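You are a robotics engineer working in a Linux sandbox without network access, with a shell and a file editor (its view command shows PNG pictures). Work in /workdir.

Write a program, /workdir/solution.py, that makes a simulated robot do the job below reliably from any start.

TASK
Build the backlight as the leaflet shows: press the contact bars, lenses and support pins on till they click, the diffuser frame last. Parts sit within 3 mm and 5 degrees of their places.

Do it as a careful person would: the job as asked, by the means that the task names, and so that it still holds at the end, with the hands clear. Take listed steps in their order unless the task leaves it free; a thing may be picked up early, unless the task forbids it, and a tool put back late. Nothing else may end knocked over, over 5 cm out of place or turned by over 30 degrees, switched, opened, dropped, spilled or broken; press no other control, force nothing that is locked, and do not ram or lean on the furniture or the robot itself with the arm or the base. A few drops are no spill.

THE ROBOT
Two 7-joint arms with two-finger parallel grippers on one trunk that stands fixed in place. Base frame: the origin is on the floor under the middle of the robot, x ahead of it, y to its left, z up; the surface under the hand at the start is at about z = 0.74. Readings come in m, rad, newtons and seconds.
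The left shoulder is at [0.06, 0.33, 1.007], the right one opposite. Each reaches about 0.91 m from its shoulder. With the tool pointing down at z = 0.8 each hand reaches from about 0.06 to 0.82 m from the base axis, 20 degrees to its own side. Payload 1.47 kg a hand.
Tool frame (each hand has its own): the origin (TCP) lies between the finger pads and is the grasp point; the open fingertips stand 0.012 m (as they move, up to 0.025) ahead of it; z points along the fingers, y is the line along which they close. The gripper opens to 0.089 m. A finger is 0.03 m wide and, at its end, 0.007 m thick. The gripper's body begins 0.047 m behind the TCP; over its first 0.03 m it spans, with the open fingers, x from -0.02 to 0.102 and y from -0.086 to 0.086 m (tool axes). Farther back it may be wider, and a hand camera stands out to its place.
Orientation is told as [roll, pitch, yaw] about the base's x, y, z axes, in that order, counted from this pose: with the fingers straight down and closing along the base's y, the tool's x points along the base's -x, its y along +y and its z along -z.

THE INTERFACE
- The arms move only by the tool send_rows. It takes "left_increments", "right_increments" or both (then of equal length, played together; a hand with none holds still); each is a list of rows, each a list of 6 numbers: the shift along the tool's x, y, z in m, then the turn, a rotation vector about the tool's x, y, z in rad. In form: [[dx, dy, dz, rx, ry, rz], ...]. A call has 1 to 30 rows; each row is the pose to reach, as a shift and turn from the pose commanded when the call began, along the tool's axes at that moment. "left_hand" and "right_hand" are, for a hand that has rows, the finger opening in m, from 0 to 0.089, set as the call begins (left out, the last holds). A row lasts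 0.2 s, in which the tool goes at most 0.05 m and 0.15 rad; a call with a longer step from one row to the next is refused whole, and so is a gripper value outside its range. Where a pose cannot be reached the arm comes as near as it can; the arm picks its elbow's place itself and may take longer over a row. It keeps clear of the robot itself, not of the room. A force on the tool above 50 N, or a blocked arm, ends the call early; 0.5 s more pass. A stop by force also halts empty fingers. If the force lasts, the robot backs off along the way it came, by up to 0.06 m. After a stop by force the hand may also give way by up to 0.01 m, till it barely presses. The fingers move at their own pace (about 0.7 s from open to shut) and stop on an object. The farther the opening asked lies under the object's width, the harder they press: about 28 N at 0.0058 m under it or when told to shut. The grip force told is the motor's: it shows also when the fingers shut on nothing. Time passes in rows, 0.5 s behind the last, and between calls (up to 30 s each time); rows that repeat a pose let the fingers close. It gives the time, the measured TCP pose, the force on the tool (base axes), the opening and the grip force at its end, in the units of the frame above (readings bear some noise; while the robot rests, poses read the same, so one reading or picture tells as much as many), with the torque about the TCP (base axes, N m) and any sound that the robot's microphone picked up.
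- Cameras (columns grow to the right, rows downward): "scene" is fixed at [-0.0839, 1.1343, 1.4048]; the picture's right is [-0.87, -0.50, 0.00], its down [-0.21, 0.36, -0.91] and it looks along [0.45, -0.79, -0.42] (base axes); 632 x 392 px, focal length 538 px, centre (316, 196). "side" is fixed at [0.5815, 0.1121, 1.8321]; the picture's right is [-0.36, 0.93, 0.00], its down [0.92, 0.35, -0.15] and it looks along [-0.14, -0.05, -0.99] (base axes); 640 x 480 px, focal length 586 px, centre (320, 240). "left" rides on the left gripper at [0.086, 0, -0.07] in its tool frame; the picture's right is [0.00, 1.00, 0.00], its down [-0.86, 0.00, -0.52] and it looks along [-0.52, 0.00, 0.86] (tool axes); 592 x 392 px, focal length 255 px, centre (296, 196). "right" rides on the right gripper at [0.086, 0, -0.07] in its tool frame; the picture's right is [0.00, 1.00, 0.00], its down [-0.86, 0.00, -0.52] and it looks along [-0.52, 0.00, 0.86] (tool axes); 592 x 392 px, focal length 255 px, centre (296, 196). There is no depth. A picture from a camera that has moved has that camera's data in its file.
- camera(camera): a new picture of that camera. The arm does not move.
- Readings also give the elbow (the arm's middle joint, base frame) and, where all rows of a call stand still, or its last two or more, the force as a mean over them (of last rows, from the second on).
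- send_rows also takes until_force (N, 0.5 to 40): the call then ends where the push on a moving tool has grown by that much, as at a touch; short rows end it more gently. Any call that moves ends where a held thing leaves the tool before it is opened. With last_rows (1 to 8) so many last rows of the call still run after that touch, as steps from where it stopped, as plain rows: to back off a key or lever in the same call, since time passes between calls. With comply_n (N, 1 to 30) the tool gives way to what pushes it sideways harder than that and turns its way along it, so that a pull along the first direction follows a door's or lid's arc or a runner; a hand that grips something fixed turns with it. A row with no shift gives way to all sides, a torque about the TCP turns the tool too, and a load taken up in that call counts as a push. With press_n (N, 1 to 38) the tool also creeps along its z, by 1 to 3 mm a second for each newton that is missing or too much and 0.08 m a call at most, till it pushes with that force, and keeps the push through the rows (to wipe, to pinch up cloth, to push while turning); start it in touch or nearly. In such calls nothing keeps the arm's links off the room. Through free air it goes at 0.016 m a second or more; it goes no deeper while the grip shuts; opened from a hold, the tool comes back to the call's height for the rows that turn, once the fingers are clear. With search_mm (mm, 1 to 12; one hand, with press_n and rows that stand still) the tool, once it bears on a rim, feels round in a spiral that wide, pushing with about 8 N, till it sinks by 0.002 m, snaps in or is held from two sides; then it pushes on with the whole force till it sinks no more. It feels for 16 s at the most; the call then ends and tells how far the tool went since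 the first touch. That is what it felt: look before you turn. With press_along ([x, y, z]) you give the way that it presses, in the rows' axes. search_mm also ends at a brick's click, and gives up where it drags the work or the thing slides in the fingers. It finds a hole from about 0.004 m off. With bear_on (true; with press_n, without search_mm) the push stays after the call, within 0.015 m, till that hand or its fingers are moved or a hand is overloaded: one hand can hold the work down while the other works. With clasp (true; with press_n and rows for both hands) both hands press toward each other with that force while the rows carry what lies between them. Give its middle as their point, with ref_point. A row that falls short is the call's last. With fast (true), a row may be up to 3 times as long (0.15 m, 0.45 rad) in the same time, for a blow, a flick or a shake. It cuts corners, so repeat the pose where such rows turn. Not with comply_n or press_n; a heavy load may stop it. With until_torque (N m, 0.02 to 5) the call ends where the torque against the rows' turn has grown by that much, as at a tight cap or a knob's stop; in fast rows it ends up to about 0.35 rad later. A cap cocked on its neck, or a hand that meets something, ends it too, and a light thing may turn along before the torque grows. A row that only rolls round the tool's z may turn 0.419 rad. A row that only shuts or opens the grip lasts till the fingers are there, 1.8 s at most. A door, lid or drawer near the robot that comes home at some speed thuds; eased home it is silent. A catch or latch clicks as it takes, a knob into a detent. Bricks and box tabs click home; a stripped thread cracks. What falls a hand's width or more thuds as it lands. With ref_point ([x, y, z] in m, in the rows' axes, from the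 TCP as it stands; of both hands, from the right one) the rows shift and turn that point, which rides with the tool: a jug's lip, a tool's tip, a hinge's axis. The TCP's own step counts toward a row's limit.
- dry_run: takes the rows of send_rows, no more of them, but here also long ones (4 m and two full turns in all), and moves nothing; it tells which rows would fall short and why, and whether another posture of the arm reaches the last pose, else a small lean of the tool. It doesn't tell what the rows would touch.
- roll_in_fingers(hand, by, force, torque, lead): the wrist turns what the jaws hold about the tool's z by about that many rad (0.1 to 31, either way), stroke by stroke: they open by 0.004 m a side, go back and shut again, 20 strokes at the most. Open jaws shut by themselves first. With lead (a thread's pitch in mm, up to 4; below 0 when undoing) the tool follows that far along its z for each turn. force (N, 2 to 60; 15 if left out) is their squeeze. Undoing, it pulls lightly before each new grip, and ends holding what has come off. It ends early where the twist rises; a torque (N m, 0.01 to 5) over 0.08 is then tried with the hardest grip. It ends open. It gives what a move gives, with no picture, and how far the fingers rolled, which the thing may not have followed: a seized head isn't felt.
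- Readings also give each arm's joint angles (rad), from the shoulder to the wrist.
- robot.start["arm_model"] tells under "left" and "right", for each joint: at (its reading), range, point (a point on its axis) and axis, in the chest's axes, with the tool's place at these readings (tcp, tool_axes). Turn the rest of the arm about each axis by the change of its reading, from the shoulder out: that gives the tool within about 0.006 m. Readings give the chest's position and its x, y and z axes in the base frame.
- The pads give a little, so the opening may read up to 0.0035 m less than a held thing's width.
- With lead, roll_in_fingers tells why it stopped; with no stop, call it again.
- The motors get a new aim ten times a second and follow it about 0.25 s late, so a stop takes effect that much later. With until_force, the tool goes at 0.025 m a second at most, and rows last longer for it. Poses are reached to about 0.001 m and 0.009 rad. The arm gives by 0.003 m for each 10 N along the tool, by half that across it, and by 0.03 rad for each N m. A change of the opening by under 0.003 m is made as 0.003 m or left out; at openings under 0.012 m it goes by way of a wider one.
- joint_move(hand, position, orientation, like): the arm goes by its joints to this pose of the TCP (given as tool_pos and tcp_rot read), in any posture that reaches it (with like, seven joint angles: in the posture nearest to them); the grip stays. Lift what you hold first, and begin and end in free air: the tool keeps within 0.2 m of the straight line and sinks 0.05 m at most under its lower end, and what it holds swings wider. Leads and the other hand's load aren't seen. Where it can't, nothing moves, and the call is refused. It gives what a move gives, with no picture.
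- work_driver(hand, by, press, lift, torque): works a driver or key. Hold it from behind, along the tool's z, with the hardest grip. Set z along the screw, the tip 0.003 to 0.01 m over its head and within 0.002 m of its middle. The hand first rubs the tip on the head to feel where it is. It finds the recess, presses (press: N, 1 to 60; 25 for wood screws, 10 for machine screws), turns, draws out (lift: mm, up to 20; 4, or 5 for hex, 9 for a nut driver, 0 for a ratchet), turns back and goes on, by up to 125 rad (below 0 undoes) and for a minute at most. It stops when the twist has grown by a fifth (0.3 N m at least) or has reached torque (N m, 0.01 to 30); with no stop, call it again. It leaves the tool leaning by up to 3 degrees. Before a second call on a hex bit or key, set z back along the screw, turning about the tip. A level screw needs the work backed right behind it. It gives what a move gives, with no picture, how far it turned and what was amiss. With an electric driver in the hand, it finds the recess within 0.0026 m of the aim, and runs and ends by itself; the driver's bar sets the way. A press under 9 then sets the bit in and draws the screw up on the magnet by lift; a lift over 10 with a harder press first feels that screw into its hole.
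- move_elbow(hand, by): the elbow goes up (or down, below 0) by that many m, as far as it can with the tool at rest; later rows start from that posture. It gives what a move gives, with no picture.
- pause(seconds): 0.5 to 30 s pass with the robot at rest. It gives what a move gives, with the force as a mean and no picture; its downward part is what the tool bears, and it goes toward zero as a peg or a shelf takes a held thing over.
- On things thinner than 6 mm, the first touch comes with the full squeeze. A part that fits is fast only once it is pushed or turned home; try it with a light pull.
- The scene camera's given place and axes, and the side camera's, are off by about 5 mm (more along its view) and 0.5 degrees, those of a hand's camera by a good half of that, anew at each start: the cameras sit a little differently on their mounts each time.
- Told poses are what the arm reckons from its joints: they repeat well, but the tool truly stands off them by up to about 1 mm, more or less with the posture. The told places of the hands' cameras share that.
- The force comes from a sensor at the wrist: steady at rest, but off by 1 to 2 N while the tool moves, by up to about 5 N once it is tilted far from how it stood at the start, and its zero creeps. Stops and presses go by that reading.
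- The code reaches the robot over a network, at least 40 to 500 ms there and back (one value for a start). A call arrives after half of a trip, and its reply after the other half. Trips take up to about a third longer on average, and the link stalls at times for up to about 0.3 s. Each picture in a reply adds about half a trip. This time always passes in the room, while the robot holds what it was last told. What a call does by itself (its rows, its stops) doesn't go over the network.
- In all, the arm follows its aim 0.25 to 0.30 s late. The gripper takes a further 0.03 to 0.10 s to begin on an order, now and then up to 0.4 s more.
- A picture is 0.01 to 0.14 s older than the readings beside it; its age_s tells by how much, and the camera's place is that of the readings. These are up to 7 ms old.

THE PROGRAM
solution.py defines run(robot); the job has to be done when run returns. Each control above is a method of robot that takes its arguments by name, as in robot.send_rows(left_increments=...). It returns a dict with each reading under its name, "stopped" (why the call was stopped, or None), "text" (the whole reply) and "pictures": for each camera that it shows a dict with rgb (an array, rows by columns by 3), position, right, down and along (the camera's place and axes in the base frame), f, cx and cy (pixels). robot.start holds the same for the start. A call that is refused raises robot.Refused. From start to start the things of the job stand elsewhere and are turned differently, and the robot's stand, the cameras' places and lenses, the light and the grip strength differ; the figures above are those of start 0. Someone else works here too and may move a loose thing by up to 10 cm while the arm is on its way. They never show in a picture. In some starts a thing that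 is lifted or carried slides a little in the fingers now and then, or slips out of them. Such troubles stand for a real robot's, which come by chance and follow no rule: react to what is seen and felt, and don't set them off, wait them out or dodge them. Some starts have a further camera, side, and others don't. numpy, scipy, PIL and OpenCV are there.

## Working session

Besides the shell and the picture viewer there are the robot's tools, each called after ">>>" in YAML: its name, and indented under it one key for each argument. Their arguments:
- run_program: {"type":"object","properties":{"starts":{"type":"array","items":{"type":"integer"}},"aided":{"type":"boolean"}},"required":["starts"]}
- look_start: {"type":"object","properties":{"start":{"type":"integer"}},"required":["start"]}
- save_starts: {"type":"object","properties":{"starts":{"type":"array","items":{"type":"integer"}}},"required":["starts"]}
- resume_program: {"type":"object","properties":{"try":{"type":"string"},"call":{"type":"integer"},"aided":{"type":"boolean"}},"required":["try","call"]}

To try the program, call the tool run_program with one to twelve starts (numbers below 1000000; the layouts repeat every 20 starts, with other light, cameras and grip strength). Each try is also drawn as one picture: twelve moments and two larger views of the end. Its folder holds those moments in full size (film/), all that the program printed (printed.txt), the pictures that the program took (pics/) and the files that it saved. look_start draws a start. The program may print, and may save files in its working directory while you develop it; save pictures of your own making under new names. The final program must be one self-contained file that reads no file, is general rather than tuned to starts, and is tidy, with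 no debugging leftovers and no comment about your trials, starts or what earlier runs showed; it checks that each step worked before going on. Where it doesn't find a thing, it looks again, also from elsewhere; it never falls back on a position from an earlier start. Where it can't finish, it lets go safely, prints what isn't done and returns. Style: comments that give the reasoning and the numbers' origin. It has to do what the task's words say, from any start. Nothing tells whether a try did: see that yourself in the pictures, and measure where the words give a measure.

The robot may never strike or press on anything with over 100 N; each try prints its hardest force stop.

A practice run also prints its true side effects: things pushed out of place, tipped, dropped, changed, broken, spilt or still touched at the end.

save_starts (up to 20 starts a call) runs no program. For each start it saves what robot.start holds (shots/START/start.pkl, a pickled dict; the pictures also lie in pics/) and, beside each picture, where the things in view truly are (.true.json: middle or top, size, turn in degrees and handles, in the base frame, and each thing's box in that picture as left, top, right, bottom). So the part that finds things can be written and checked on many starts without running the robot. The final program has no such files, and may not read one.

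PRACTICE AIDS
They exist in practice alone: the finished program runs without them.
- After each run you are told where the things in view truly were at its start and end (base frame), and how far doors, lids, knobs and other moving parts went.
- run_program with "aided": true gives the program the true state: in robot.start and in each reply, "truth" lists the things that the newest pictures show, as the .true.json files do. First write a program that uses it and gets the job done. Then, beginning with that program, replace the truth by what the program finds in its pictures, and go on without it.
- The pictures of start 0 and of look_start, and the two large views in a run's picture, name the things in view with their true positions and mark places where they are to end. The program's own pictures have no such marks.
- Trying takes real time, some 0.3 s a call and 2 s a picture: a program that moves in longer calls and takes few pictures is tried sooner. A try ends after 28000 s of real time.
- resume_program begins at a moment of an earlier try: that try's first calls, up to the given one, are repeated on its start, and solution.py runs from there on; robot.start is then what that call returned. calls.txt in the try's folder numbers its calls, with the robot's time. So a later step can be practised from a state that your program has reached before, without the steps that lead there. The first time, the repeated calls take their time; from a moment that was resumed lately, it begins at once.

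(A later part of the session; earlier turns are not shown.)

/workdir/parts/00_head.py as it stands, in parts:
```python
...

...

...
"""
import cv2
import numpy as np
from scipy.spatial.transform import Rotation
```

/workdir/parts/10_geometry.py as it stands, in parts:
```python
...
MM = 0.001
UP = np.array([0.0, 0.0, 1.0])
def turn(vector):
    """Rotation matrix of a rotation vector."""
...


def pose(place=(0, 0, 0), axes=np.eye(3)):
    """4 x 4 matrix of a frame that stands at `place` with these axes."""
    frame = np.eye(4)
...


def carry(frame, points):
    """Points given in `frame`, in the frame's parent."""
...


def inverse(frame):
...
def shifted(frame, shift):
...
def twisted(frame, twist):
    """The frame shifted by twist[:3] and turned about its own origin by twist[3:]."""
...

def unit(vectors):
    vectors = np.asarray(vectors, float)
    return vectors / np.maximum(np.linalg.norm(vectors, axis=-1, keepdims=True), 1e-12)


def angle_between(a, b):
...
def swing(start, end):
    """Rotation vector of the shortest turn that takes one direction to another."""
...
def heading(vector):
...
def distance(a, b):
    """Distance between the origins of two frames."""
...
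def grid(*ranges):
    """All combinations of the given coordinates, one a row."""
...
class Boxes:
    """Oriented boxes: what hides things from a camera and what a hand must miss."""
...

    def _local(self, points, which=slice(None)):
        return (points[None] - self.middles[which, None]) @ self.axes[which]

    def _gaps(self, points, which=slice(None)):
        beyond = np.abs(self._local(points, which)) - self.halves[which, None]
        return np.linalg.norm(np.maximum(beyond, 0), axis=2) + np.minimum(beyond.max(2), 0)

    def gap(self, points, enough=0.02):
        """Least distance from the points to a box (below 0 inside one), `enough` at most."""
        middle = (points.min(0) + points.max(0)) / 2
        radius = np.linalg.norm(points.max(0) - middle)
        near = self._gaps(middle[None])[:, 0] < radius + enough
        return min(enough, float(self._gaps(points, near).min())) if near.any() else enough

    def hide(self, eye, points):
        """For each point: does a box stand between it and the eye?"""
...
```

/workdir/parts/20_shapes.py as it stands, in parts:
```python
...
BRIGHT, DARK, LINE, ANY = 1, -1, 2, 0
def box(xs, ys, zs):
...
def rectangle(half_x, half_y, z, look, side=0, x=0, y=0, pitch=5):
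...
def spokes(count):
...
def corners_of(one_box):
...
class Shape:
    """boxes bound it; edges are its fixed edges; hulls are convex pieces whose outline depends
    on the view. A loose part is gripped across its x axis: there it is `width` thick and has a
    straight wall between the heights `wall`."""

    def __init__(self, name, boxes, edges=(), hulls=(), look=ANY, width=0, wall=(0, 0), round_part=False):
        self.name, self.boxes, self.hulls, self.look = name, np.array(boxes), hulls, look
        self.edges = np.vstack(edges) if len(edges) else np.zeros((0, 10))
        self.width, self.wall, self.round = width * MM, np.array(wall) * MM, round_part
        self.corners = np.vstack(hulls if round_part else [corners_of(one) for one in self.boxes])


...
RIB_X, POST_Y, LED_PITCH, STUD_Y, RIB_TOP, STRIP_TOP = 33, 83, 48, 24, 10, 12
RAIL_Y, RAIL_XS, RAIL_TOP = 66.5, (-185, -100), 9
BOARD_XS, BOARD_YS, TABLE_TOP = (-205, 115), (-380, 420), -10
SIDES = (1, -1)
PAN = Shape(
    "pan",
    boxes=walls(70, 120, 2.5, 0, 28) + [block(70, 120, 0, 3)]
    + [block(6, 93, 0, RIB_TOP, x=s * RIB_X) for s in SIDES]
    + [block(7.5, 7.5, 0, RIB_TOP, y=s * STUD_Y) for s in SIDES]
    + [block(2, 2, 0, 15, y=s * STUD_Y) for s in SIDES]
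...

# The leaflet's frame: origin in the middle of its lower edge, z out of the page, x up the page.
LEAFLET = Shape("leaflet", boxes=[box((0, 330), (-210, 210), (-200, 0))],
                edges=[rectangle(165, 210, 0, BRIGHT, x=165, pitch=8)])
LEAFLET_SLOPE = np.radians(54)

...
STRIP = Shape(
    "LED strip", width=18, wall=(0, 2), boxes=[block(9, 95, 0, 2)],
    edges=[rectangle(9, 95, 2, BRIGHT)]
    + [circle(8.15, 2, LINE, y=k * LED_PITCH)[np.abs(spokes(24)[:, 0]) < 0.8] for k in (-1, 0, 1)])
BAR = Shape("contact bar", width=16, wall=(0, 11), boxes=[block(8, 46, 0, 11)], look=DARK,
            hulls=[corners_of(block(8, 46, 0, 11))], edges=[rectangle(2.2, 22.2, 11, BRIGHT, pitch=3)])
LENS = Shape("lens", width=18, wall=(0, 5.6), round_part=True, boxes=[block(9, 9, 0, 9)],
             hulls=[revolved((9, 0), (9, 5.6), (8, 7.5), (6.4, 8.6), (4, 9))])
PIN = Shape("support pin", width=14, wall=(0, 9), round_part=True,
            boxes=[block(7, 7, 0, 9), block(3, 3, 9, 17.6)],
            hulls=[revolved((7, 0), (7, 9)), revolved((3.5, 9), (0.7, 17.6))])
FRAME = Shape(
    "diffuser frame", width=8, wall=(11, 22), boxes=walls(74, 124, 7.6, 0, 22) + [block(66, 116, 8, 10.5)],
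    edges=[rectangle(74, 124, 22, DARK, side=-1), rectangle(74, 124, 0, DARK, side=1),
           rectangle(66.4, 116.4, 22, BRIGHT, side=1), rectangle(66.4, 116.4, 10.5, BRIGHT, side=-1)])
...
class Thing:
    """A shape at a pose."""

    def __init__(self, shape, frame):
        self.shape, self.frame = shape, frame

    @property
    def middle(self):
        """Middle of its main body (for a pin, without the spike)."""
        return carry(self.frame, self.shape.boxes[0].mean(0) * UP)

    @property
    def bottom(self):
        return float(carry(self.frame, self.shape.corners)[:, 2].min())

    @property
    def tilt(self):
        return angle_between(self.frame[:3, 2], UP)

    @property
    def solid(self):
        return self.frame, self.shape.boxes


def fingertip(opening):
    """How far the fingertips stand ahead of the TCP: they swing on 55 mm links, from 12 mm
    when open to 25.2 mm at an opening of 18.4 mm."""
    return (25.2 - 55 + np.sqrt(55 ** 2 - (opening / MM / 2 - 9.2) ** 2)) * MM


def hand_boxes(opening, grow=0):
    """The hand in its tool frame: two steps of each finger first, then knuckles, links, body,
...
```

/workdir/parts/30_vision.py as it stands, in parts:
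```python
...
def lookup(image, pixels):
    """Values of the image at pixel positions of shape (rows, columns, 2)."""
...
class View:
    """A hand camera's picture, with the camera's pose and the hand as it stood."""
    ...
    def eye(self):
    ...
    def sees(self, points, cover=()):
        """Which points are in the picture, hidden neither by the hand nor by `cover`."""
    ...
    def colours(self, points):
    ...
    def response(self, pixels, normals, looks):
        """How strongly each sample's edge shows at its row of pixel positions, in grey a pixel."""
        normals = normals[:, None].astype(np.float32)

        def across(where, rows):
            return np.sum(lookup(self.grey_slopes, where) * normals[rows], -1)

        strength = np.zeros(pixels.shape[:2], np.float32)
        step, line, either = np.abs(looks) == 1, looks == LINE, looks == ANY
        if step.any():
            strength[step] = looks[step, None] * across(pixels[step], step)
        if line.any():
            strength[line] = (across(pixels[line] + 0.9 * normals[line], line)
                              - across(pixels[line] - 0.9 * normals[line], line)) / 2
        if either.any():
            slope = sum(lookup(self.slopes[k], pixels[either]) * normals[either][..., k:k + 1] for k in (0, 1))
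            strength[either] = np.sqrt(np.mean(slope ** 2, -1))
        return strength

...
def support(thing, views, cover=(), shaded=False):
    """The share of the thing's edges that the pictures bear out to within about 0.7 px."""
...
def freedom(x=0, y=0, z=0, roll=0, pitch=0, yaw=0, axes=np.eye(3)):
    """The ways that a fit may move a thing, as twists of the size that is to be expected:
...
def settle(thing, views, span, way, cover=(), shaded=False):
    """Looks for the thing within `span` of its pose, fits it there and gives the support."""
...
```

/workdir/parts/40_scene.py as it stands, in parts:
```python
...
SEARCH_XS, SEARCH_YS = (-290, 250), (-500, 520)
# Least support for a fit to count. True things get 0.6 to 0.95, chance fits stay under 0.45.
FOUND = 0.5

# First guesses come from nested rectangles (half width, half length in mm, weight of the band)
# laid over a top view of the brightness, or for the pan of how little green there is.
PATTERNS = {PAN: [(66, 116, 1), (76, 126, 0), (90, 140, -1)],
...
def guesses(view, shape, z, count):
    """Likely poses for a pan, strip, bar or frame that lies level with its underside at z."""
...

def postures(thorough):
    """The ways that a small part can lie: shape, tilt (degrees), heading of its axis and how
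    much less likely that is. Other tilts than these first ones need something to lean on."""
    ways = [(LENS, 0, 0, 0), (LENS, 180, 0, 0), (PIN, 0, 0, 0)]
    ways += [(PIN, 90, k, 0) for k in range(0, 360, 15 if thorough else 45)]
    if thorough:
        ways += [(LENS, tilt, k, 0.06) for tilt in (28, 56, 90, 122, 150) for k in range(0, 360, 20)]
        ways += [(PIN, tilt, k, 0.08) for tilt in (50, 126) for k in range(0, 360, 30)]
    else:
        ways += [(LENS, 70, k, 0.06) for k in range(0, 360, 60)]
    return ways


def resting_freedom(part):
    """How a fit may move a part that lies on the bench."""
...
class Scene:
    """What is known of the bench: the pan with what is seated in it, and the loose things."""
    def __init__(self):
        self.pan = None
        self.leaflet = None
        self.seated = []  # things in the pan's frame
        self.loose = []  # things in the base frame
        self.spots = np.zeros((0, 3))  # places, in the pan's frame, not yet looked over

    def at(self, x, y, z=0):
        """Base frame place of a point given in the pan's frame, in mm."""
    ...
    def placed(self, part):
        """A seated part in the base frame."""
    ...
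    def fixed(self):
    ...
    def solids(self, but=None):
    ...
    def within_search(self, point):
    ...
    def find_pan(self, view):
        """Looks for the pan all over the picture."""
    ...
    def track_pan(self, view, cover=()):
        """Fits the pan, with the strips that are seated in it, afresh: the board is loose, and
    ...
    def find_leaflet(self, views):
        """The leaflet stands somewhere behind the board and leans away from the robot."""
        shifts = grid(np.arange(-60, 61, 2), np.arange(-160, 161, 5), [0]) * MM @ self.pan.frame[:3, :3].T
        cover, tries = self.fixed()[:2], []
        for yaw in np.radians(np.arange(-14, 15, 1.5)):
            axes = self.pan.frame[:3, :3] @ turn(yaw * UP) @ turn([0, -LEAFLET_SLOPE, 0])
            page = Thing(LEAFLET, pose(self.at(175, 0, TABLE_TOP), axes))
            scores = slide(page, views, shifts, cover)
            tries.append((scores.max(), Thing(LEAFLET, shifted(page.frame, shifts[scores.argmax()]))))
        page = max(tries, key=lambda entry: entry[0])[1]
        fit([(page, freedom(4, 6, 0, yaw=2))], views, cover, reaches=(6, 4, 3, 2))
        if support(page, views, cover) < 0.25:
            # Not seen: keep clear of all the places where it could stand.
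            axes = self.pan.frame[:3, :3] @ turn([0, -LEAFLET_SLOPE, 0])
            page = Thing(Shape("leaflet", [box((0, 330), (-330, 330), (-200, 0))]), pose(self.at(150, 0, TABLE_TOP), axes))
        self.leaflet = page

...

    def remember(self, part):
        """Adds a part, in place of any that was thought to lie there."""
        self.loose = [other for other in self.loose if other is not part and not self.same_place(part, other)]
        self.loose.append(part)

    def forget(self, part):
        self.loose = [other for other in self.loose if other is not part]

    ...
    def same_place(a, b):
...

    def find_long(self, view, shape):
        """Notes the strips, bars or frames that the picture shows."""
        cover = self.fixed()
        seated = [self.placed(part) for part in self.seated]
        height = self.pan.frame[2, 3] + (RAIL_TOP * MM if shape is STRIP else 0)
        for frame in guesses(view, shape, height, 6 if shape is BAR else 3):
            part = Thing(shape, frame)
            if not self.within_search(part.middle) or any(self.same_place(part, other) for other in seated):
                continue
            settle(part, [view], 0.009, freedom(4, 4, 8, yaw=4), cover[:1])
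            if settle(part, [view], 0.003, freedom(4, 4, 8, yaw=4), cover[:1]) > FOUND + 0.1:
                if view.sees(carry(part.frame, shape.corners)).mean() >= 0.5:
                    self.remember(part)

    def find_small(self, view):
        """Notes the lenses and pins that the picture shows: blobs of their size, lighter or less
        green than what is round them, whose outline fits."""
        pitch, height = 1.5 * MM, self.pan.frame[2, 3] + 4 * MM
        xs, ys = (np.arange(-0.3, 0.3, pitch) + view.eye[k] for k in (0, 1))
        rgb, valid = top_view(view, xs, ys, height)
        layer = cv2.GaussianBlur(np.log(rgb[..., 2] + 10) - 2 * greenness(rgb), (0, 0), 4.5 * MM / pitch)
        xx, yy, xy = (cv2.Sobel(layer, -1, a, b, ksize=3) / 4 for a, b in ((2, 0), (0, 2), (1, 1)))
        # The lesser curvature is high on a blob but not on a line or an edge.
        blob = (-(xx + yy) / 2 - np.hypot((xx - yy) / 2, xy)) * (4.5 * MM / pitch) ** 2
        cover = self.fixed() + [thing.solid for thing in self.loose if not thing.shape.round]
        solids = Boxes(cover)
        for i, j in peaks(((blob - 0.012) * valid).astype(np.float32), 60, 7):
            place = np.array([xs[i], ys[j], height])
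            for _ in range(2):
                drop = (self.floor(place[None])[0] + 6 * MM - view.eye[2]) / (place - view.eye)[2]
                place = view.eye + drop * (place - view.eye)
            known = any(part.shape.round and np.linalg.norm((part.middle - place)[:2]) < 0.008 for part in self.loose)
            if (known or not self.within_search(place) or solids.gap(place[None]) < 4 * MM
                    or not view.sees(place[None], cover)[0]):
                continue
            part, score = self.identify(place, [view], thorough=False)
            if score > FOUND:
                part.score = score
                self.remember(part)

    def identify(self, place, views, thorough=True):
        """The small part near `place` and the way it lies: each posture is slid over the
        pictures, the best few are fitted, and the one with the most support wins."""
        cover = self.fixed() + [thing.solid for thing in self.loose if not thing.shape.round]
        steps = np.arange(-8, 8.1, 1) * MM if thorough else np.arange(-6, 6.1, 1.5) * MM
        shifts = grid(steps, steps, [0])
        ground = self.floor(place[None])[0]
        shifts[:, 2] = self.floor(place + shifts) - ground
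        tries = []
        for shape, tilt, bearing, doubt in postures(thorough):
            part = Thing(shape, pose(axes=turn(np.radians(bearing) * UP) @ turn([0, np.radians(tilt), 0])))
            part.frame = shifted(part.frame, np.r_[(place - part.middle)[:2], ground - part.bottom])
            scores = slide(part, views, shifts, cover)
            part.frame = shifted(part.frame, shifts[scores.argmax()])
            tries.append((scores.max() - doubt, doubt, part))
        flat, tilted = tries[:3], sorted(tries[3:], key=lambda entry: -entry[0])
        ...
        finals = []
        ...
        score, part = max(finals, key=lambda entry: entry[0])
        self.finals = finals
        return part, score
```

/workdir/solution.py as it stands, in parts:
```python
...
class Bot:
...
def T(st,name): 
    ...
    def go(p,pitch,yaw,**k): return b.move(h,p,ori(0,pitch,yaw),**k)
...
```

View /workdir/pics/m.png

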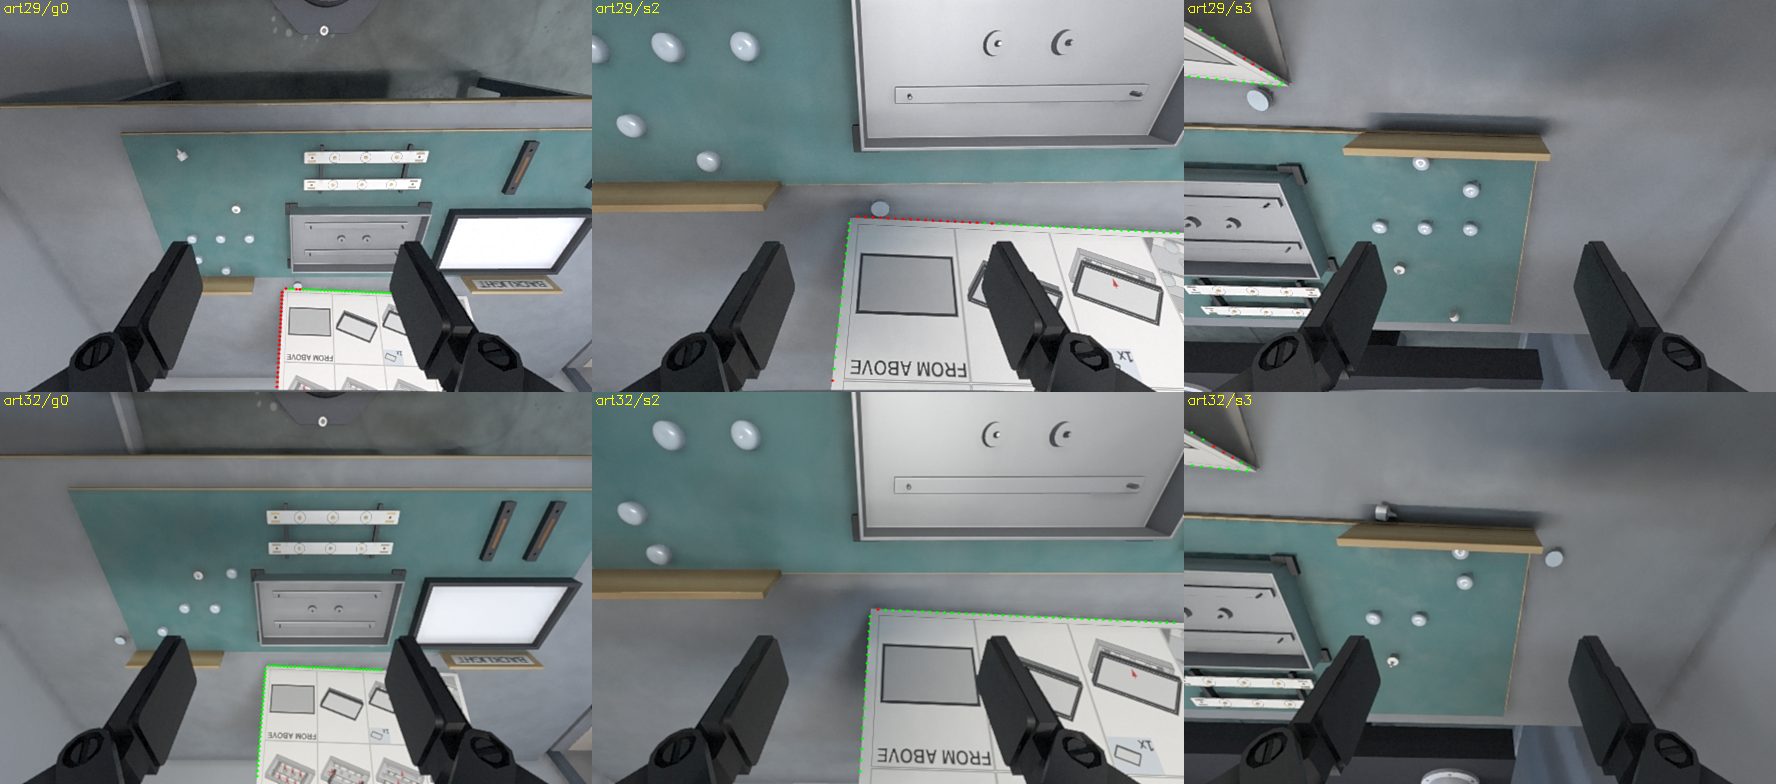

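```bash
cd /workdir; python - <<'E'
import re
def sub(f,a,b):
    s=open(f).read(); assert s.count(a)==1,(f,a,s.count(a)); open(f,'w').write(s.replace(a,b))
sub('parts/00_head.py','import cv2\n','import heapq\nimport itertools\nimport re\nfrom types import SimpleNamespace\n\nimport cv2\n')
sub('parts/10_geometry.py','''    def gap(self, points, enough=0.02):
        """Least distance from the points to a box (below 0 inside one), `enough` at most."""
        middle = (points.min(0) + points.max(0)) / 2
        radius = np.linalg.norm(points.max(0) - middle)
        near = self._gaps(middle[None])[:, 0] < radius + enough
        return min(enough, float(self._gaps(points, near).min())) if near.any() else enough
''','''    def gaps(self, points):
        """Distance from each point to the nearest box (below 0 inside one)."""
        return self._gaps(points).min(0)

    def room(self, frame, boxes, enough):
        """Least gap to the given boxes of a frame, `enough` at most. The gap of two boxes is the
        widest one along the 15 axes that can part them."""
        other = Boxes([(frame, boxes)])
        mine, theirs = np.nonzero(self._gaps(other.middles) < np.linalg.norm(other.halves, axis=1) + enough)
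        if not len(mine):
            return enough
        a, b = self.axes[mine].transpose(0, 2, 1), other.axes[theirs].transpose(0, 2, 1)
        ways = np.concatenate([a, b, unit(np.cross(a[:, :, None], b[:, None]).reshape(-1, 9, 3))], 1)
        gaps = (np.abs(ways @ (self.middles[mine] - other.middles[theirs])[..., None])
                - np.abs(ways @ self.axes[mine]) @ self.halves[mine, :, None]
                - np.abs(ways @ other.axes[theirs]) @ other.halves[theirs, :, None])
        return min(enough, float(gaps.max(1).min()))
''')
sub('parts/10_geometry.py','''    def _local(self, points, which=slice(None)):
        return (points[None] - self.middles[which, None]) @ self.axes[which]

    def _gaps(self, points, which=slice(None)):
        beyond = np.abs(self._local(points, which)) - self.halves[which, None]
''','''    def _local(self, points):
        return (points[None] - self.middles[:, None]) @ self.axes

    def _gaps(self, points):
        beyond = np.abs(self._local(points)) - self.halves[:, None]
''')
sub('parts/10_geometry.py','''def unit(vectors):''','''def twist_between(start, end):
    """The twist that takes one frame to another."""
    return np.r_[end[:3, 3] - start[:3, 3], Rotation.from_matrix(end[:3, :3] @ start[:3, :3].T).as_rotvec()]


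def unit(vectors):''')
sub('parts/20_shapes.py','LEAFLET_SLOPE = np.radians(54)','LEAFLET_SLOPE, LEAFLET_LIP = np.radians(55.7), -3')
sub('parts/20_shapes.py','''box((0, 330), (-210, 210), (-200, 0))],
                edges=[rectangle(165, 210, 0, BRIGHT, x=165, pitch=8)])''','''box((0, 315), (-210, 210), (-200, 0))],
                edges=[rectangle(157, 210, 0, BRIGHT, x=157, pitch=8)])''')
sub('parts/20_shapes.py','''# The leaflet's frame''','''# The room's wall stands some 0.3 m to the right of the board; the hand stays well off it.
ROOM = np.array([box((-600, 900), (-900, -610), (-100, 900))])

# The leaflet's frame''')
sub('parts/20_shapes.py','''straight wall between the heights `wall`."""

    def __init__(self, name, boxes, edges=(), hulls=(), look=ANY, width=0, wall=(0, 0), round_part=False):''','''straight wall between the heights `wall`. The fingertips may come down to the height `tips`
    without meeting what lies round its seat."""

    def __init__(self, name, boxes, edges=(), hulls=(), look=ANY, width=0, wall=(0, 0), tips=0, round_part=False):''')
sub('parts/20_shapes.py','''        self.width, self.wall, self.round = width * MM, np.array(wall) * MM, round_part''','''        self.width, self.wall, self.tips, self.round = width * MM, np.array(wall) * MM, tips * MM, round_part''')
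sub('parts/20_shapes.py','width=18, wall=(0, 2), boxes','width=18, wall=(0, 2), tips=-3.5, boxes')
sub('parts/20_shapes.py','width=16, wall=(0, 11), boxes','width=16, wall=(0, 11), tips=1.5, boxes')
sub('parts/20_shapes.py','wall=(0, 5.6), round_part','wall=(0, 5.6), tips=1, round_part')
sub('parts/20_shapes.py','wall=(0, 9), round_part','wall=(0, 9), tips=1.5, round_part')
sub('parts/20_shapes.py','''"diffuser frame", width=8, wall=(11, 22), boxes=walls''','''"diffuser frame", width=8, wall=(11, 22), tips=12.5,
    boxes=walls''')
sub('parts/20_shapes.py','''    @property
    def bottom(self):''','''    @property
    def axis(self):
        return self.frame[:3, 2]

    @property
    def bottom(self):''')
sub('parts/20_shapes.py','return angle_between(self.frame[:3, 2], UP)','return angle_between(self.axis, UP)')
sub('parts/20_shapes.py','''def fingertip(opening):''','''def seat(shape, x, y, z, yaw=0):
    return Thing(shape, pose(np.array([x, y, z]) * MM, turn(np.radians(yaw) * UP)))


# The seats in the pan's frame, in the order of the leaflet's steps.
SEATS = ([seat(STRIP, s * RIB_X, 0, RIB_TOP) for s in SIDES]
         + [seat(BAR, 0, s * POST_Y, STRIP_TOP, yaw=90) for s in SIDES]
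         + [seat(LENS, s * RIB_X, k * LED_PITCH, STRIP_TOP) for s in SIDES for k in (1, 0, -1)]
         + [seat(PIN, 0, s * STUD_Y, RIB_TOP) for s in SIDES]
         + [seat(FRAME, 0, 0, 20)])


def fingertip(opening):''')
sub('parts/30_vision.py','''            slope = sum(lookup(self.slopes[k], pixels[either]) * normals[either][..., k:k + 1] for k in (0, 1))
            strength[either] = np.sqrt(np.mean(slope ** 2, -1))
''','''            # A change of colour along the edge belongs to some other edge that crosses it.
            right, down = (lookup(slope, pixels[either]) for slope in self.slopes)
            nx, ny = normals[either][..., :1], normals[either][..., 1:]
            strength[either] = (np.sqrt(np.mean((right * nx + down * ny) ** 2, -1))
                                - 0.7 * np.sqrt(np.mean((right * ny - down * nx) ** 2, -1)))
''')
sub('parts/40_scene.py','''pose(self.at(175, 0, TABLE_TOP), axes))
            scores''','''pose(self.at(175, 0, LEAFLET_LIP), axes))
            scores''')
sub('parts/40_scene.py','freedom(4, 6, 0, yaw=2)','freedom(4, 6, 1, yaw=2)')
sub('parts/40_scene.py','solids.gap(place[None]) < 4 * MM','solids.gaps(place[None])[0] < 4 * MM')
E
cat > parts/50_arm.py <<'E'


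# ---------------------------------------------------------------- the arms

FINGERS_DOWN = np.diag([-1.0, 1.0, -1.0])
WIDE_OPEN = 0.088
# The hand camera in the tool frame, as the robot's description gives it.
CAMERA = pose((0.086, 0, -0.07), turn([0, -0.543, 0]) @ turn([0, 0, np.pi / 2]))


class Setback(Exception):
    """A step didn't work; the job looks again and goes on from what it then finds."""


def attitude(yaw, lean=0.0):
    """Tool axes: fingers down, turned by yaw, leaning about the line along which they close
    (a lean above 0 raises the camera's side)."""
    return turn(yaw * UP) @ turn([0, lean, 0]) @ FINGERS_DOWN


class Arm:
    """One arm with its gripper and camera. `readings` is shared and always the newest."""

    def __init__(self, robot, readings, name):
        self.robot, self.readings, self.name = robot, readings, name
        self.side = 1 if name == "left" else -1
        chest = pose(readings["chest position"], np.transpose(readings["chest axes"]))
        self.shoulder = carry(chest, readings["arm_model"][name]["point"][0])
        self.rest = pose((0.33, self.side * 0.44, 0.98), attitude(self.side * np.pi / 2))
        self.aim = self.tool  # rows count from the commanded pose, which no reading tells
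        self.mount = None  # how the camera truly sits, from its told pose; None till calibrated
        self.held = None  # the thing in the fingers, in the tool frame

    @property
    def tool(self):
        axes = Rotation.from_euler("xyz", self.readings[self.name + "_tcp_rot"]).as_matrix()
        return pose(self.readings[self.name + "_tool_pos"], axes @ FINGERS_DOWN)

    @property
    def opening(self):
        return self.readings[self.name + "_grip_width"]

    @property
    def force(self):
        return np.array(self.readings[self.name + "_force"])

    @property
    def load(self):
        """The held thing in the base frame."""
        return Thing(self.held.shape, self.tool @ self.held.frame)

    def note(self, reply):
        self.readings.update(reply)
        return reply

    def look(self):
        picture = self.note(self.robot.camera(camera=self.name))["pictures"][self.name]
        return View(picture, np.eye(4) if self.mount is None else self.mount, self.tool, self.opening)

    # What the arm can reach

    def wrist(self, frame):
        """The wrist, 0.247 m behind the TCP in the arm's model, as seen from the shoulder."""
        return frame[:3, 3] - 0.247 * frame[:3, 2] - self.shoulder

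    def stretch(self, frame):
        """Distance from the shoulder to the sixth joint, which is offset from the tool's axis by
        0.076 m. It is 0.649 m with the arm straight."""
        wrist = self.wrist(frame)
        along = wrist @ frame[:3, 2]
        return np.hypot(along, np.linalg.norm(wrist - along * frame[:3, 2]) - 0.076)

    def wind(self, frame):
        """About how far the last joint is from its lower stop, 0 to 2 pi."""
        level = turn(swing(frame[:3, 2], -UP)) @ frame[:3, :3]
        return self.side * (heading(-level[:, 0]) - heading(self.wrist(frame))) % (2 * np.pi)

    def strain(self, frame):
        """Cost of a pose that is near the arm's limits; infinite beyond them."""
        stretch, wind, radius = self.stretch(frame), self.wind(frame), np.linalg.norm(self.wrist(frame)[:2])
        if stretch > 0.641 or not 0.35 < wind < 5.6 or radius < 0.17:
            return np.inf
        return (max(0, stretch - 0.615) * 120 + max(0, 0.24 - radius) * 40
                + max(0, 0.9 - wind, wind - 4.8) * 4 + 0.05 * abs(wind - 2.2))

    def pulled_in(self, frame, stretch=0.63):
        """The pose, drawn toward the shoulder if it is too far out."""
        inward = -unit(self.wrist(frame) * [1, 1, 0])
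        for _ in range(3):
            frame = shifted(frame, max(0, self.stretch(frame) - stretch) * inward)
        return frame

    def between(self, start, end, step=0.04):
        """Rows from one pose to another. The yaw goes the way round that keeps the last joint
        off its stops, which may be the longer way."""
        def stance(frame):
            yaw = heading(self.wrist(frame)) + self.side * self.wind(frame)
            return np.r_[frame[:3, 3], yaw, Rotation.from_matrix(attitude(yaw).T @ frame[:3, :3]).as_rotvec()]

        a, b = stance(start), stance(end)
        if np.linalg.norm(twist_between(start, end)[3:]) < 0.3:
            b[3] = a[3] + (b[3] - a[3] + np.pi) % (2 * np.pi) - np.pi
        # A row may turn 0.15 rad.
        count = int(max(np.linalg.norm((b - a)[:3]) / step, np.linalg.norm((b - a)[3:]) / 0.13)) + 1
        return [pose(s[:3], attitude(s[3]) @ turn(s[4:])) for s in np.linspace(a, b, count + 1)[1:]]

    def route(self, start, end, obstacles, opening, held=None):
        """Rows up, across and down, with the way across as low as leaves 2 cm of room. The arm
        lags by a row and a half, so the corners are repeated. None if there is no such way."""
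        hand = hand_boxes(opening)
        for rise in (0, 0.015, 0.03, 0.05, 0.08, 0.12, 0.17, 0.23):
            top = max(start[2, 3], end[2, 3]) + rise
            first, last = (self.pulled_in(shifted(frame, (top - frame[2, 3]) * UP), max(0.635, self.stretch(frame)))
                           for frame in (start, end))
            across = self.between(first, last)
            if all(obstacles.room(frame, hand, 0.02) >= 0.02
                   and (held is None or obstacles.room(frame @ held.frame, held.shape.boxes, 0.02) >= 0.02)
                   for frame in [first] + self.between(first, last, step=0.025)):
                up = self.between(start, first) + [first] if distance(start, first) > 2 * MM else []
                down = [last] + self.between(last, end, step=0.03) if distance(last, end) > 2 * MM else []
                return up + across + down
        return None

    def rows(self, poses):
        return [twist_between(np.eye(4), inverse(self.aim) @ frame).tolist() for frame in poses]

    def first_short(self, poses):
        """Index of the first pose that the robot's dry run doesn't reach; None if it reaches all."""
        picked = np.unique(np.linspace(0, len(poses) - 1, 30).round().astype(int))
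        reply = self.robot.dry_run(**{self.name + "_increments": self.rows([poses[k] for k in picked])})
        short = re.search(r"fall short: rows? (\d+)", reply["text"])
        return picked[int(short.group(1)) - 1] if short else None

    # Moving

    def send(self, poses, opening=None, **options):
        """One call of send_rows."""
        options[self.name + "_increments"] = self.rows(poses)
        if opening is not None:
            options[self.name + "_hand"] = float(np.clip(opening, 0, WIDE_OPEN))
        reply = self.note(self.robot.send_rows(**options))
        miss = twist_between(poses[-1], self.tool)
        arrived = np.linalg.norm(miss[:3]) < 4 * MM and np.linalg.norm(miss[3:]) < 0.035
        self.aim = poses[-1] if arrived and not reply["stopped"] else self.tool
        return reply

    def follow(self, poses, opening=None):
        """Moves through free air."""
        # 20 rows turn less than half a turn, beyond which a rotation vector is ambiguous.
        for part in np.array_split(np.array(poses), -(-len(poses) // 20)):
            reply = self.send(list(part), opening)
            if reply["stopped"] or not np.array_equal(self.aim, part[-1]):
                raise Setback(f"the {self.name} arm stopped short: {reply['stopped']}")

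    def move(self, goal, opening=None, step=0.03):
        self.follow(self.between(self.aim, goal, step), opening)

    def rise(self, height):
        self.move(self.pulled_in(shifted(self.aim, height * UP), 0.644), step=0.02)

    def grip(self, opening):
        """The fingers need 0.7 s for their whole way, and may begin 0.4 s late."""
        return self.send([self.aim] * 4, opening)

    def align(self, goal, point=(0, 0, 0), tolerance=0.45 * MM):
        """Brings a point of the tool frame to where it is at the goal pose. The arm ends up to
        1 mm and half a degree off its aim, but its readings tell by how much."""
        self.move(goal)
        for _ in range(3):
            miss = twist_between(self.tool @ pose(point), goal @ pose(point))
            if np.linalg.norm(miss[:2]) < tolerance and np.linalg.norm(miss[3:]) < 0.006:
                return
            miss[3:] *= np.abs(miss[3:]) > 0.004
            self.send([twisted(self.aim @ pose(point), miss) @ inverse(pose(point))])

    def lower(self, way, beyond, force=3.0):
        """Goes down till something is felt, and tells whether it was. The touch is expected
        after `way`; the last 4 mm and what lies `beyond` go at 5 mm a second, since a stop takes
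        0.25 s and the arm is stiff (3 N a mm)."""
        start, quick = self.aim, max(way - 4 * MM, 0)
        drops = np.linspace(0, quick, int(quick / (4 * MM)) + 2)[1:] if quick else []
        drops = np.r_[drops, np.linspace(quick, way + beyond, int((way + beyond - quick) / MM) + 2)[1:]]
        for part in np.array_split(drops, -(-len(drops) // 30)):
            if self.send([shifted(start, -drop * UP) for drop in part], until_force=force)["stopped"]:
                # The commanded pose now lies on the rows' line, as far down as the tool got.
                self.aim = shifted(start, (self.tool[2, 3] - start[2, 3]) * UP)
                return True
        return False

    def press(self, force, search=None):
        """Presses straight down, feeling round for the seat if asked to. Tells whether it
        clicked, and leaves no push behind that would drag the board at the next move."""
        options = {"press_n": force, "press_along": (-UP @ self.aim[:3, :3]).tolist()}
        options.update({"search_mm": search} if search else {"comply_n": 2})
        reply = self.send([self.aim] * 10, **options)
        clicked = re.search(r"heard:.*(snap|click)", reply["text"]) is not None
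        if not reply["stopped"]:
            self.aim = self.tool
            self.send([self.aim] * 6, press_n=1, press_along=options["press_along"], comply_n=2)
        self.aim = self.tool
        return clicked

    def unwind(self, goal):
        """Goes to a pose in free air by the joints, into the usual posture with the elbow up
        and a little out: the arms don't always start in it."""
        azimuth = -self.side * heading(self.wrist(goal))
        like = [azimuth + 0.5, -0.55, -0.5, 2.1, -0.3, 1.5, self.wind(goal) - np.pi + 0.3]
        angles = Rotation.from_matrix(goal[:3, :3] @ FINGERS_DOWN).as_euler("xyz")
        try:
            self.note(self.robot.joint_move(hand=self.name, position=goal[:3, 3].tolist(),
                                            orientation=angles.tolist(), like=[float(a) for a in like]))
        except self.robot.Refused:
            return False
        self.aim = self.tool
        return True
E
```

```text
(no output)
```

```bash
cd /workdir; cat > parts/60_plans.py <<'E'


# ---------------------------------------------------------------- planning

# Height over a grip from which the hand looks once more and comes straight down.
HOVER = 0.04
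# A part that leans less than this is taken as standing upright.
UPRIGHT = np.radians(12)
# Let go at up to this tilt, a part drops onto its underside: its centre of mass is well inside
# the rim, which it passes at 54 degrees for a pin and 65 for a lens.
RIGHTS_ITSELF = {PIN: np.radians(35), LENS: np.radians(55)}


def cheapest(options, *stages):
    """Best-first search. Options are pairs of a cost and a plan; each stage turns a plan into
    such pairs of an added cost and a fuller plan. Yields the finished plans, cheapest first."""
    order, heap = itertools.count(), []

    def push(base, depth, pairs):
        for cost, plan in pairs:
            if cost < np.inf:
                heapq.heappush(heap, (base + cost, next(order), depth, plan))

    push(0, 0, options)
    while heap:
        cost, _, depth, plan = heapq.heappop(heap)
        if depth == len(stages):
            yield plan
        else:
            push(cost, depth + 1, stages[depth](plan))


def extended(plan, **more):
    return SimpleNamespace(**{**vars(plan), **more})


def crowding(obstacles, tool, opening):
    """Cost of how near the hand comes to things. The fingertips are meant to be 1 mm over the
    floor, so they are tested 3 mm higher, where only what stands beside them is nearer than 4."""
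    hand = hand_boxes(opening)
    fingers = obstacles.room(shifted(tool, 3 * MM * UP), hand[:4], 4 * MM) / MM
    body = obstacles.room(tool, hand[4:], 12 * MM) / MM if fingers > 1 else 0
    return (4 - fingers) ** 2 + 0.3 * (12 - body) if body > 2.5 else np.inf


def in_view(tool, opening, points, obstacles):
    """Which points a hand camera would show with the tool at this pose."""
    camera = tool @ CAMERA
    local = carry(inverse(camera), points)
    # The picture reaches 1.16 and 0.77 to the sides of the camera's axis; its rim doesn't count.
    shown = (np.abs(local[:, :2]) < local[:, 2:] * [1.05, 0.68]).all(1)
    for cover in (Boxes([(tool, hand_boxes(opening, grow=3)[:8])]), obstacles):
        if shown.any():
            shown[shown] = ~cover.hide(camera[:3, 3], points[shown])
    return shown


class Planner:
    """Chooses where to look from, how to grip a part and where to let it go."""

    def __init__(self, scene, arms):
        self.scene, self.arms = scene, arms
        self.refused = []  # arms and poses that turned out to be beyond reach

    def obstacles(self, but=None):
        return Boxes(self.scene.solids(but) + [(self.scene.pan.frame, ROOM)])

    def strain(self, arm, tool):
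        for other, frame in self.refused:
            if other is arm and distance(frame, tool) < 0.03 and np.trace(frame[:3, :3].T @ tool[:3, :3]) > 2.9:
                return np.inf
        return arm.strain(tool)

    def effort(self, arm, tool):
        """Cost of getting there: a second or so for each unit."""
        change = 2 * (distance(arm.aim, arm.rest) < 0.01)
        return self.strain(arm, tool) + change + 2 * distance(arm.aim, tool) + 0.3 * abs(arm.wind(tool) - arm.wind(arm.aim))

    def yaws(self, count):
        return heading(self.scene.pan.frame[:3, 0]) + np.arange(count) * 2 * np.pi / count

    # Where to look from

    def vantages(self, arms, target, reach, earlier=(), but=None):
        """Poses that show `target` from about `reach` away, if possible along a line 40 degrees
        off those of the earlier views."""
        obstacles = self.obstacles(but)
        probes = target + np.vstack([spokes(6) * 0.011 + 4 * MM * UP])

        def options():
            for arm, yaw, lean, far in itertools.product(arms, self.yaws(16), (0, 0.28, 0.55), (1, 1.25, 1.6)):
                camera = pose(axes=attitude(yaw, lean)) @ CAMERA
                tool = pose(target - far * reach * camera[:3, 2] - camera[:3, 3], attitude(yaw, lean))
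                tool = arm.pulled_in(tool, 0.615)
                line = target - carry(tool, CAMERA[:3, 3])
                alike = sum(max(0, 0.7 - angle_between(line, target - view.eye)) for view in earlier)
                flat = max(0, angle_between(line, -UP) - 0.6)
                cost = self.effort(arm, tool) + 6 * (np.linalg.norm(line) / reach - 1) + 2 * lean + 12 * (alike + flat)
                yield cost, SimpleNamespace(arm=arm, tool=tool)

        def clear(plan):
            if obstacles.room(plan.tool, hand_boxes(WIDE_OPEN), 0.02) >= 0.02:
                shown = in_view(plan.tool, WIDE_OPEN, probes, obstacles).mean()
                yield (10 * (1 - shown) if shown >= 0.5 else np.inf), plan

        return cheapest(options(), clear)

    def lookouts(self, spots, worth, earlier):
        """Poses that show the most worth of the given spots from near enough."""
        obstacles = self.obstacles()
        cover = Boxes(self.scene.fixed())
        places = grid(np.arange(-260, 221, 60), np.arange(-450, 481, 70), [0])

        def options():
            for x, y, _ in places:
                eye = self.scene.at(x, y, 235)
                near = np.linalg.norm(spots - eye, axis=1) < SIGHT
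                if worth[near].sum() < 1 or any(np.linalg.norm(eye - other) < 0.03 for other in earlier):
                    continue
                for arm, yaw in itertools.product(self.arms, self.yaws(8)):
                    tool = pose(eye - attitude(yaw) @ CAMERA[:3, 3], attitude(yaw))
                    # The gain is first taken to be all that is near, and corrected when it matters.
                    yield (self.effort(arm, tool) - 8 * np.log(worth[near].sum()),
                           SimpleNamespace(arm=arm, tool=tool, near=near))

        def gain(plan):
            if obstacles.room(plan.tool, hand_boxes(WIDE_OPEN), 0.02) >= 0.02:
                shown = worth[plan.near][in_view(plan.tool, WIDE_OPEN, spots[plan.near], cover)].sum()
                yield (8 * np.log(worth[plan.near].sum() / shown) if shown >= 1 else np.inf), plan

        return cheapest(options(), gain)

    # How to grip

    def holds(self, part):
        """Ways to have a part between the pads: cost, heading of the closing line, width, and
        the line along which the pads bear on it."""
        shape = part.shape
        line = carry(part.frame, np.outer(np.linspace(*shape.wall, 15), UP))
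        if shape is FRAME:
            return [(0, heading(part.frame[:3, 0]), shape.width, line + s * 0.0702 * part.frame[:3, 0]) for s in SIDES]
        if not shape.round:
            return [(0, heading(part.frame[:3, 0]), shape.width, line)]
        if abs(part.axis[2]) > np.cos(UPRIGHT):
            return [(0, yaw, shape.width, line) for yaw in self.yaws(24)[:12]]
        ways = [(0, heading(part.axis) + np.pi / 2, shape.width, line)]
        if shape is PIN and abs(part.axis[2]) < 0.1:
            # End to end, for a pin that lies along a wall.
            length = shape.corners[:, 2].max()
            line = carry(part.frame, length / 2 * UP) + np.outer(np.linspace(-2, 2, 15) * MM, UP)
            ways.append((6, heading(part.axis), length, line))
        return ways

    def grips(self, part):
        """Grips with the part up to 13.5 mm off the middle of the pads, to get by a wall or to
        tip it over the fingers' edge, and with a lean, which reaches farther."""
        shape = part.shape
        offsets = (0, 4, -4, 7.5, -7.5, 11, -11, 13.5, -13.5) if shape.round else (0,)
        for cost, across, width, line in self.holds(part):
            middle, tip, length = line.mean(0), fingertip(width), np.linalg.norm(line[-1] - line[0])
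            low = max(part.bottom + shape.tips, self.scene.floor(middle[None])[0] + MM)
            for side, offset, lean in itertools.product(SIDES, offsets, (0, 6, -6, 12, -12, 20, -20)):
                axes = attitude(across + side * np.pi / 2, np.radians(lean))
                # The lower corner of the fingertips comes to the height `low`.
                depth = tip + (middle[2] - low - axes[2, 0] * offset * MM - abs(axes[2, 0]) * 15 * MM) / axes[2, 2]
                tool = pose(middle - axes @ [offset * MM, 0, depth], axes)
                # The pads end 1.7 mm before the fingertips; their sides' last 2.5 mm don't count.
                x, _, z = carry(inverse(tool), line).T
                bearing = np.mean((np.abs(x) < 12.5 * MM) & (z < tip - 1.7 * MM)) * length / MM
                if bearing < (0 if shape is STRIP else 1.2):
                    continue
                style = cost + abs(lean) / 5 + 0.12 * abs(offset) + 3 * max(0, 2.5 - bearing)
                for arm in self.arms:
                    yield (style + self.strain(arm, tool) + self.strain(arm, shifted(tool, HOVER * UP)) / 10
                           + (distance(arm.aim, arm.rest) < 0.01),
                           SimpleNamespace(arm=arm, part=part, grip=tool, width=width, low=low, lean=np.radians(lean),
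                                           hold=inverse(tool) @ part.frame, style=(arm.name, cost, offset, lean)))

    # Where to let go

    def free_spots(self, obstacles):
        """Three places on the board with room round them, near the rails if possible: both
        arms reach there."""
        spots = grid([-160, -125], np.arange(-300, 301, 30), [0])
        room = obstacles.gaps(np.array([self.scene.at(x, y, 8) for x, y, _ in spots]))
        crowded = [sum(np.linalg.norm((thing.middle - self.scene.at(x, y))[:2]) < 0.05 for thing in self.scene.loose)
                   for x, y, _ in spots]
        near_rail = np.abs(np.abs(spots[:, 1]) - RAIL_Y) < 35
        order = np.argsort(np.abs(spots[:, 1]) + 1000 * (np.array(crowded) + near_rail + (room < 7 * MM)))
        return [self.scene.at(*spots[k]) for k in order[:4]]

    @staticmethod
    def over(plan, axes, spot):
        """The pose with these axes at which the held part touches the floor at `spot`."""
        part = Thing(plan.part.shape, pose(axes=axes) @ plan.hold)
        return pose(spot - np.r_[part.middle[:2], part.bottom], axes)

    def seatings(self, plan, seat):
        for yaw in self.yaws(24 if seat.shape.round else 2) - self.yaws(1):
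            target = self.scene.placed(seat).frame @ pose(axes=turn(yaw * UP))
            yield 0, target @ inverse(plan.hold)

    def standings(self, plan, spots):
        """The hand leans till the part is so near upright that it drops onto its underside.
        It can lean 60 degrees with the camera up, and 30 with it down."""
        for lean in np.radians([-30, -15, 0, 15, 30, 45, 60]):
            tilt = angle_between(attitude(0, lean) @ plan.hold[:3, 2], UP)
            if tilt < RIGHTS_ITSELF[plan.part.shape]:
                for spot, yaw in itertools.product(spots, self.yaws(12)):
                    yield 4 * tilt + abs(lean), self.over(plan, attitude(yaw, lean), spot)

    def proppings(self, plan):
        """A lens on its back can't be turned far enough in one grip. It is turned by 65 degrees
        and leant against a rail, dome first, its middle 6 mm from it; a push then tips it over."""
        for rail, side, x in itertools.product(SIDES, SIDES, (-155, -130)):
            axes = attitude(self.yaws(1)[0] + side * np.pi / 2, np.radians(65))
            yield (rail == side), self.over(plan, axes, self.scene.at(x, rail * RAIL_Y + side * (3 + 6)))

    def relays(self, plan, spots):
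        """The part is put down as it lies, where either arm can take it in any way. One that
        lies on its side is turned so that the next grip finds the wrist well off its stops."""
        for spot, yaw in itertools.product(spots, self.yaws(12)):
            tool = self.over(plan, attitude(yaw, plan.lean), spot)
            axis, cost = tool[:3, :3] @ plan.hold[:3, 2], 0
            if abs(axis[2]) < np.cos(UPRIGHT):
                cost = abs(plan.arm.wind(pose(tool[:3, 3], attitude(heading(-axis)))) - 2.5)
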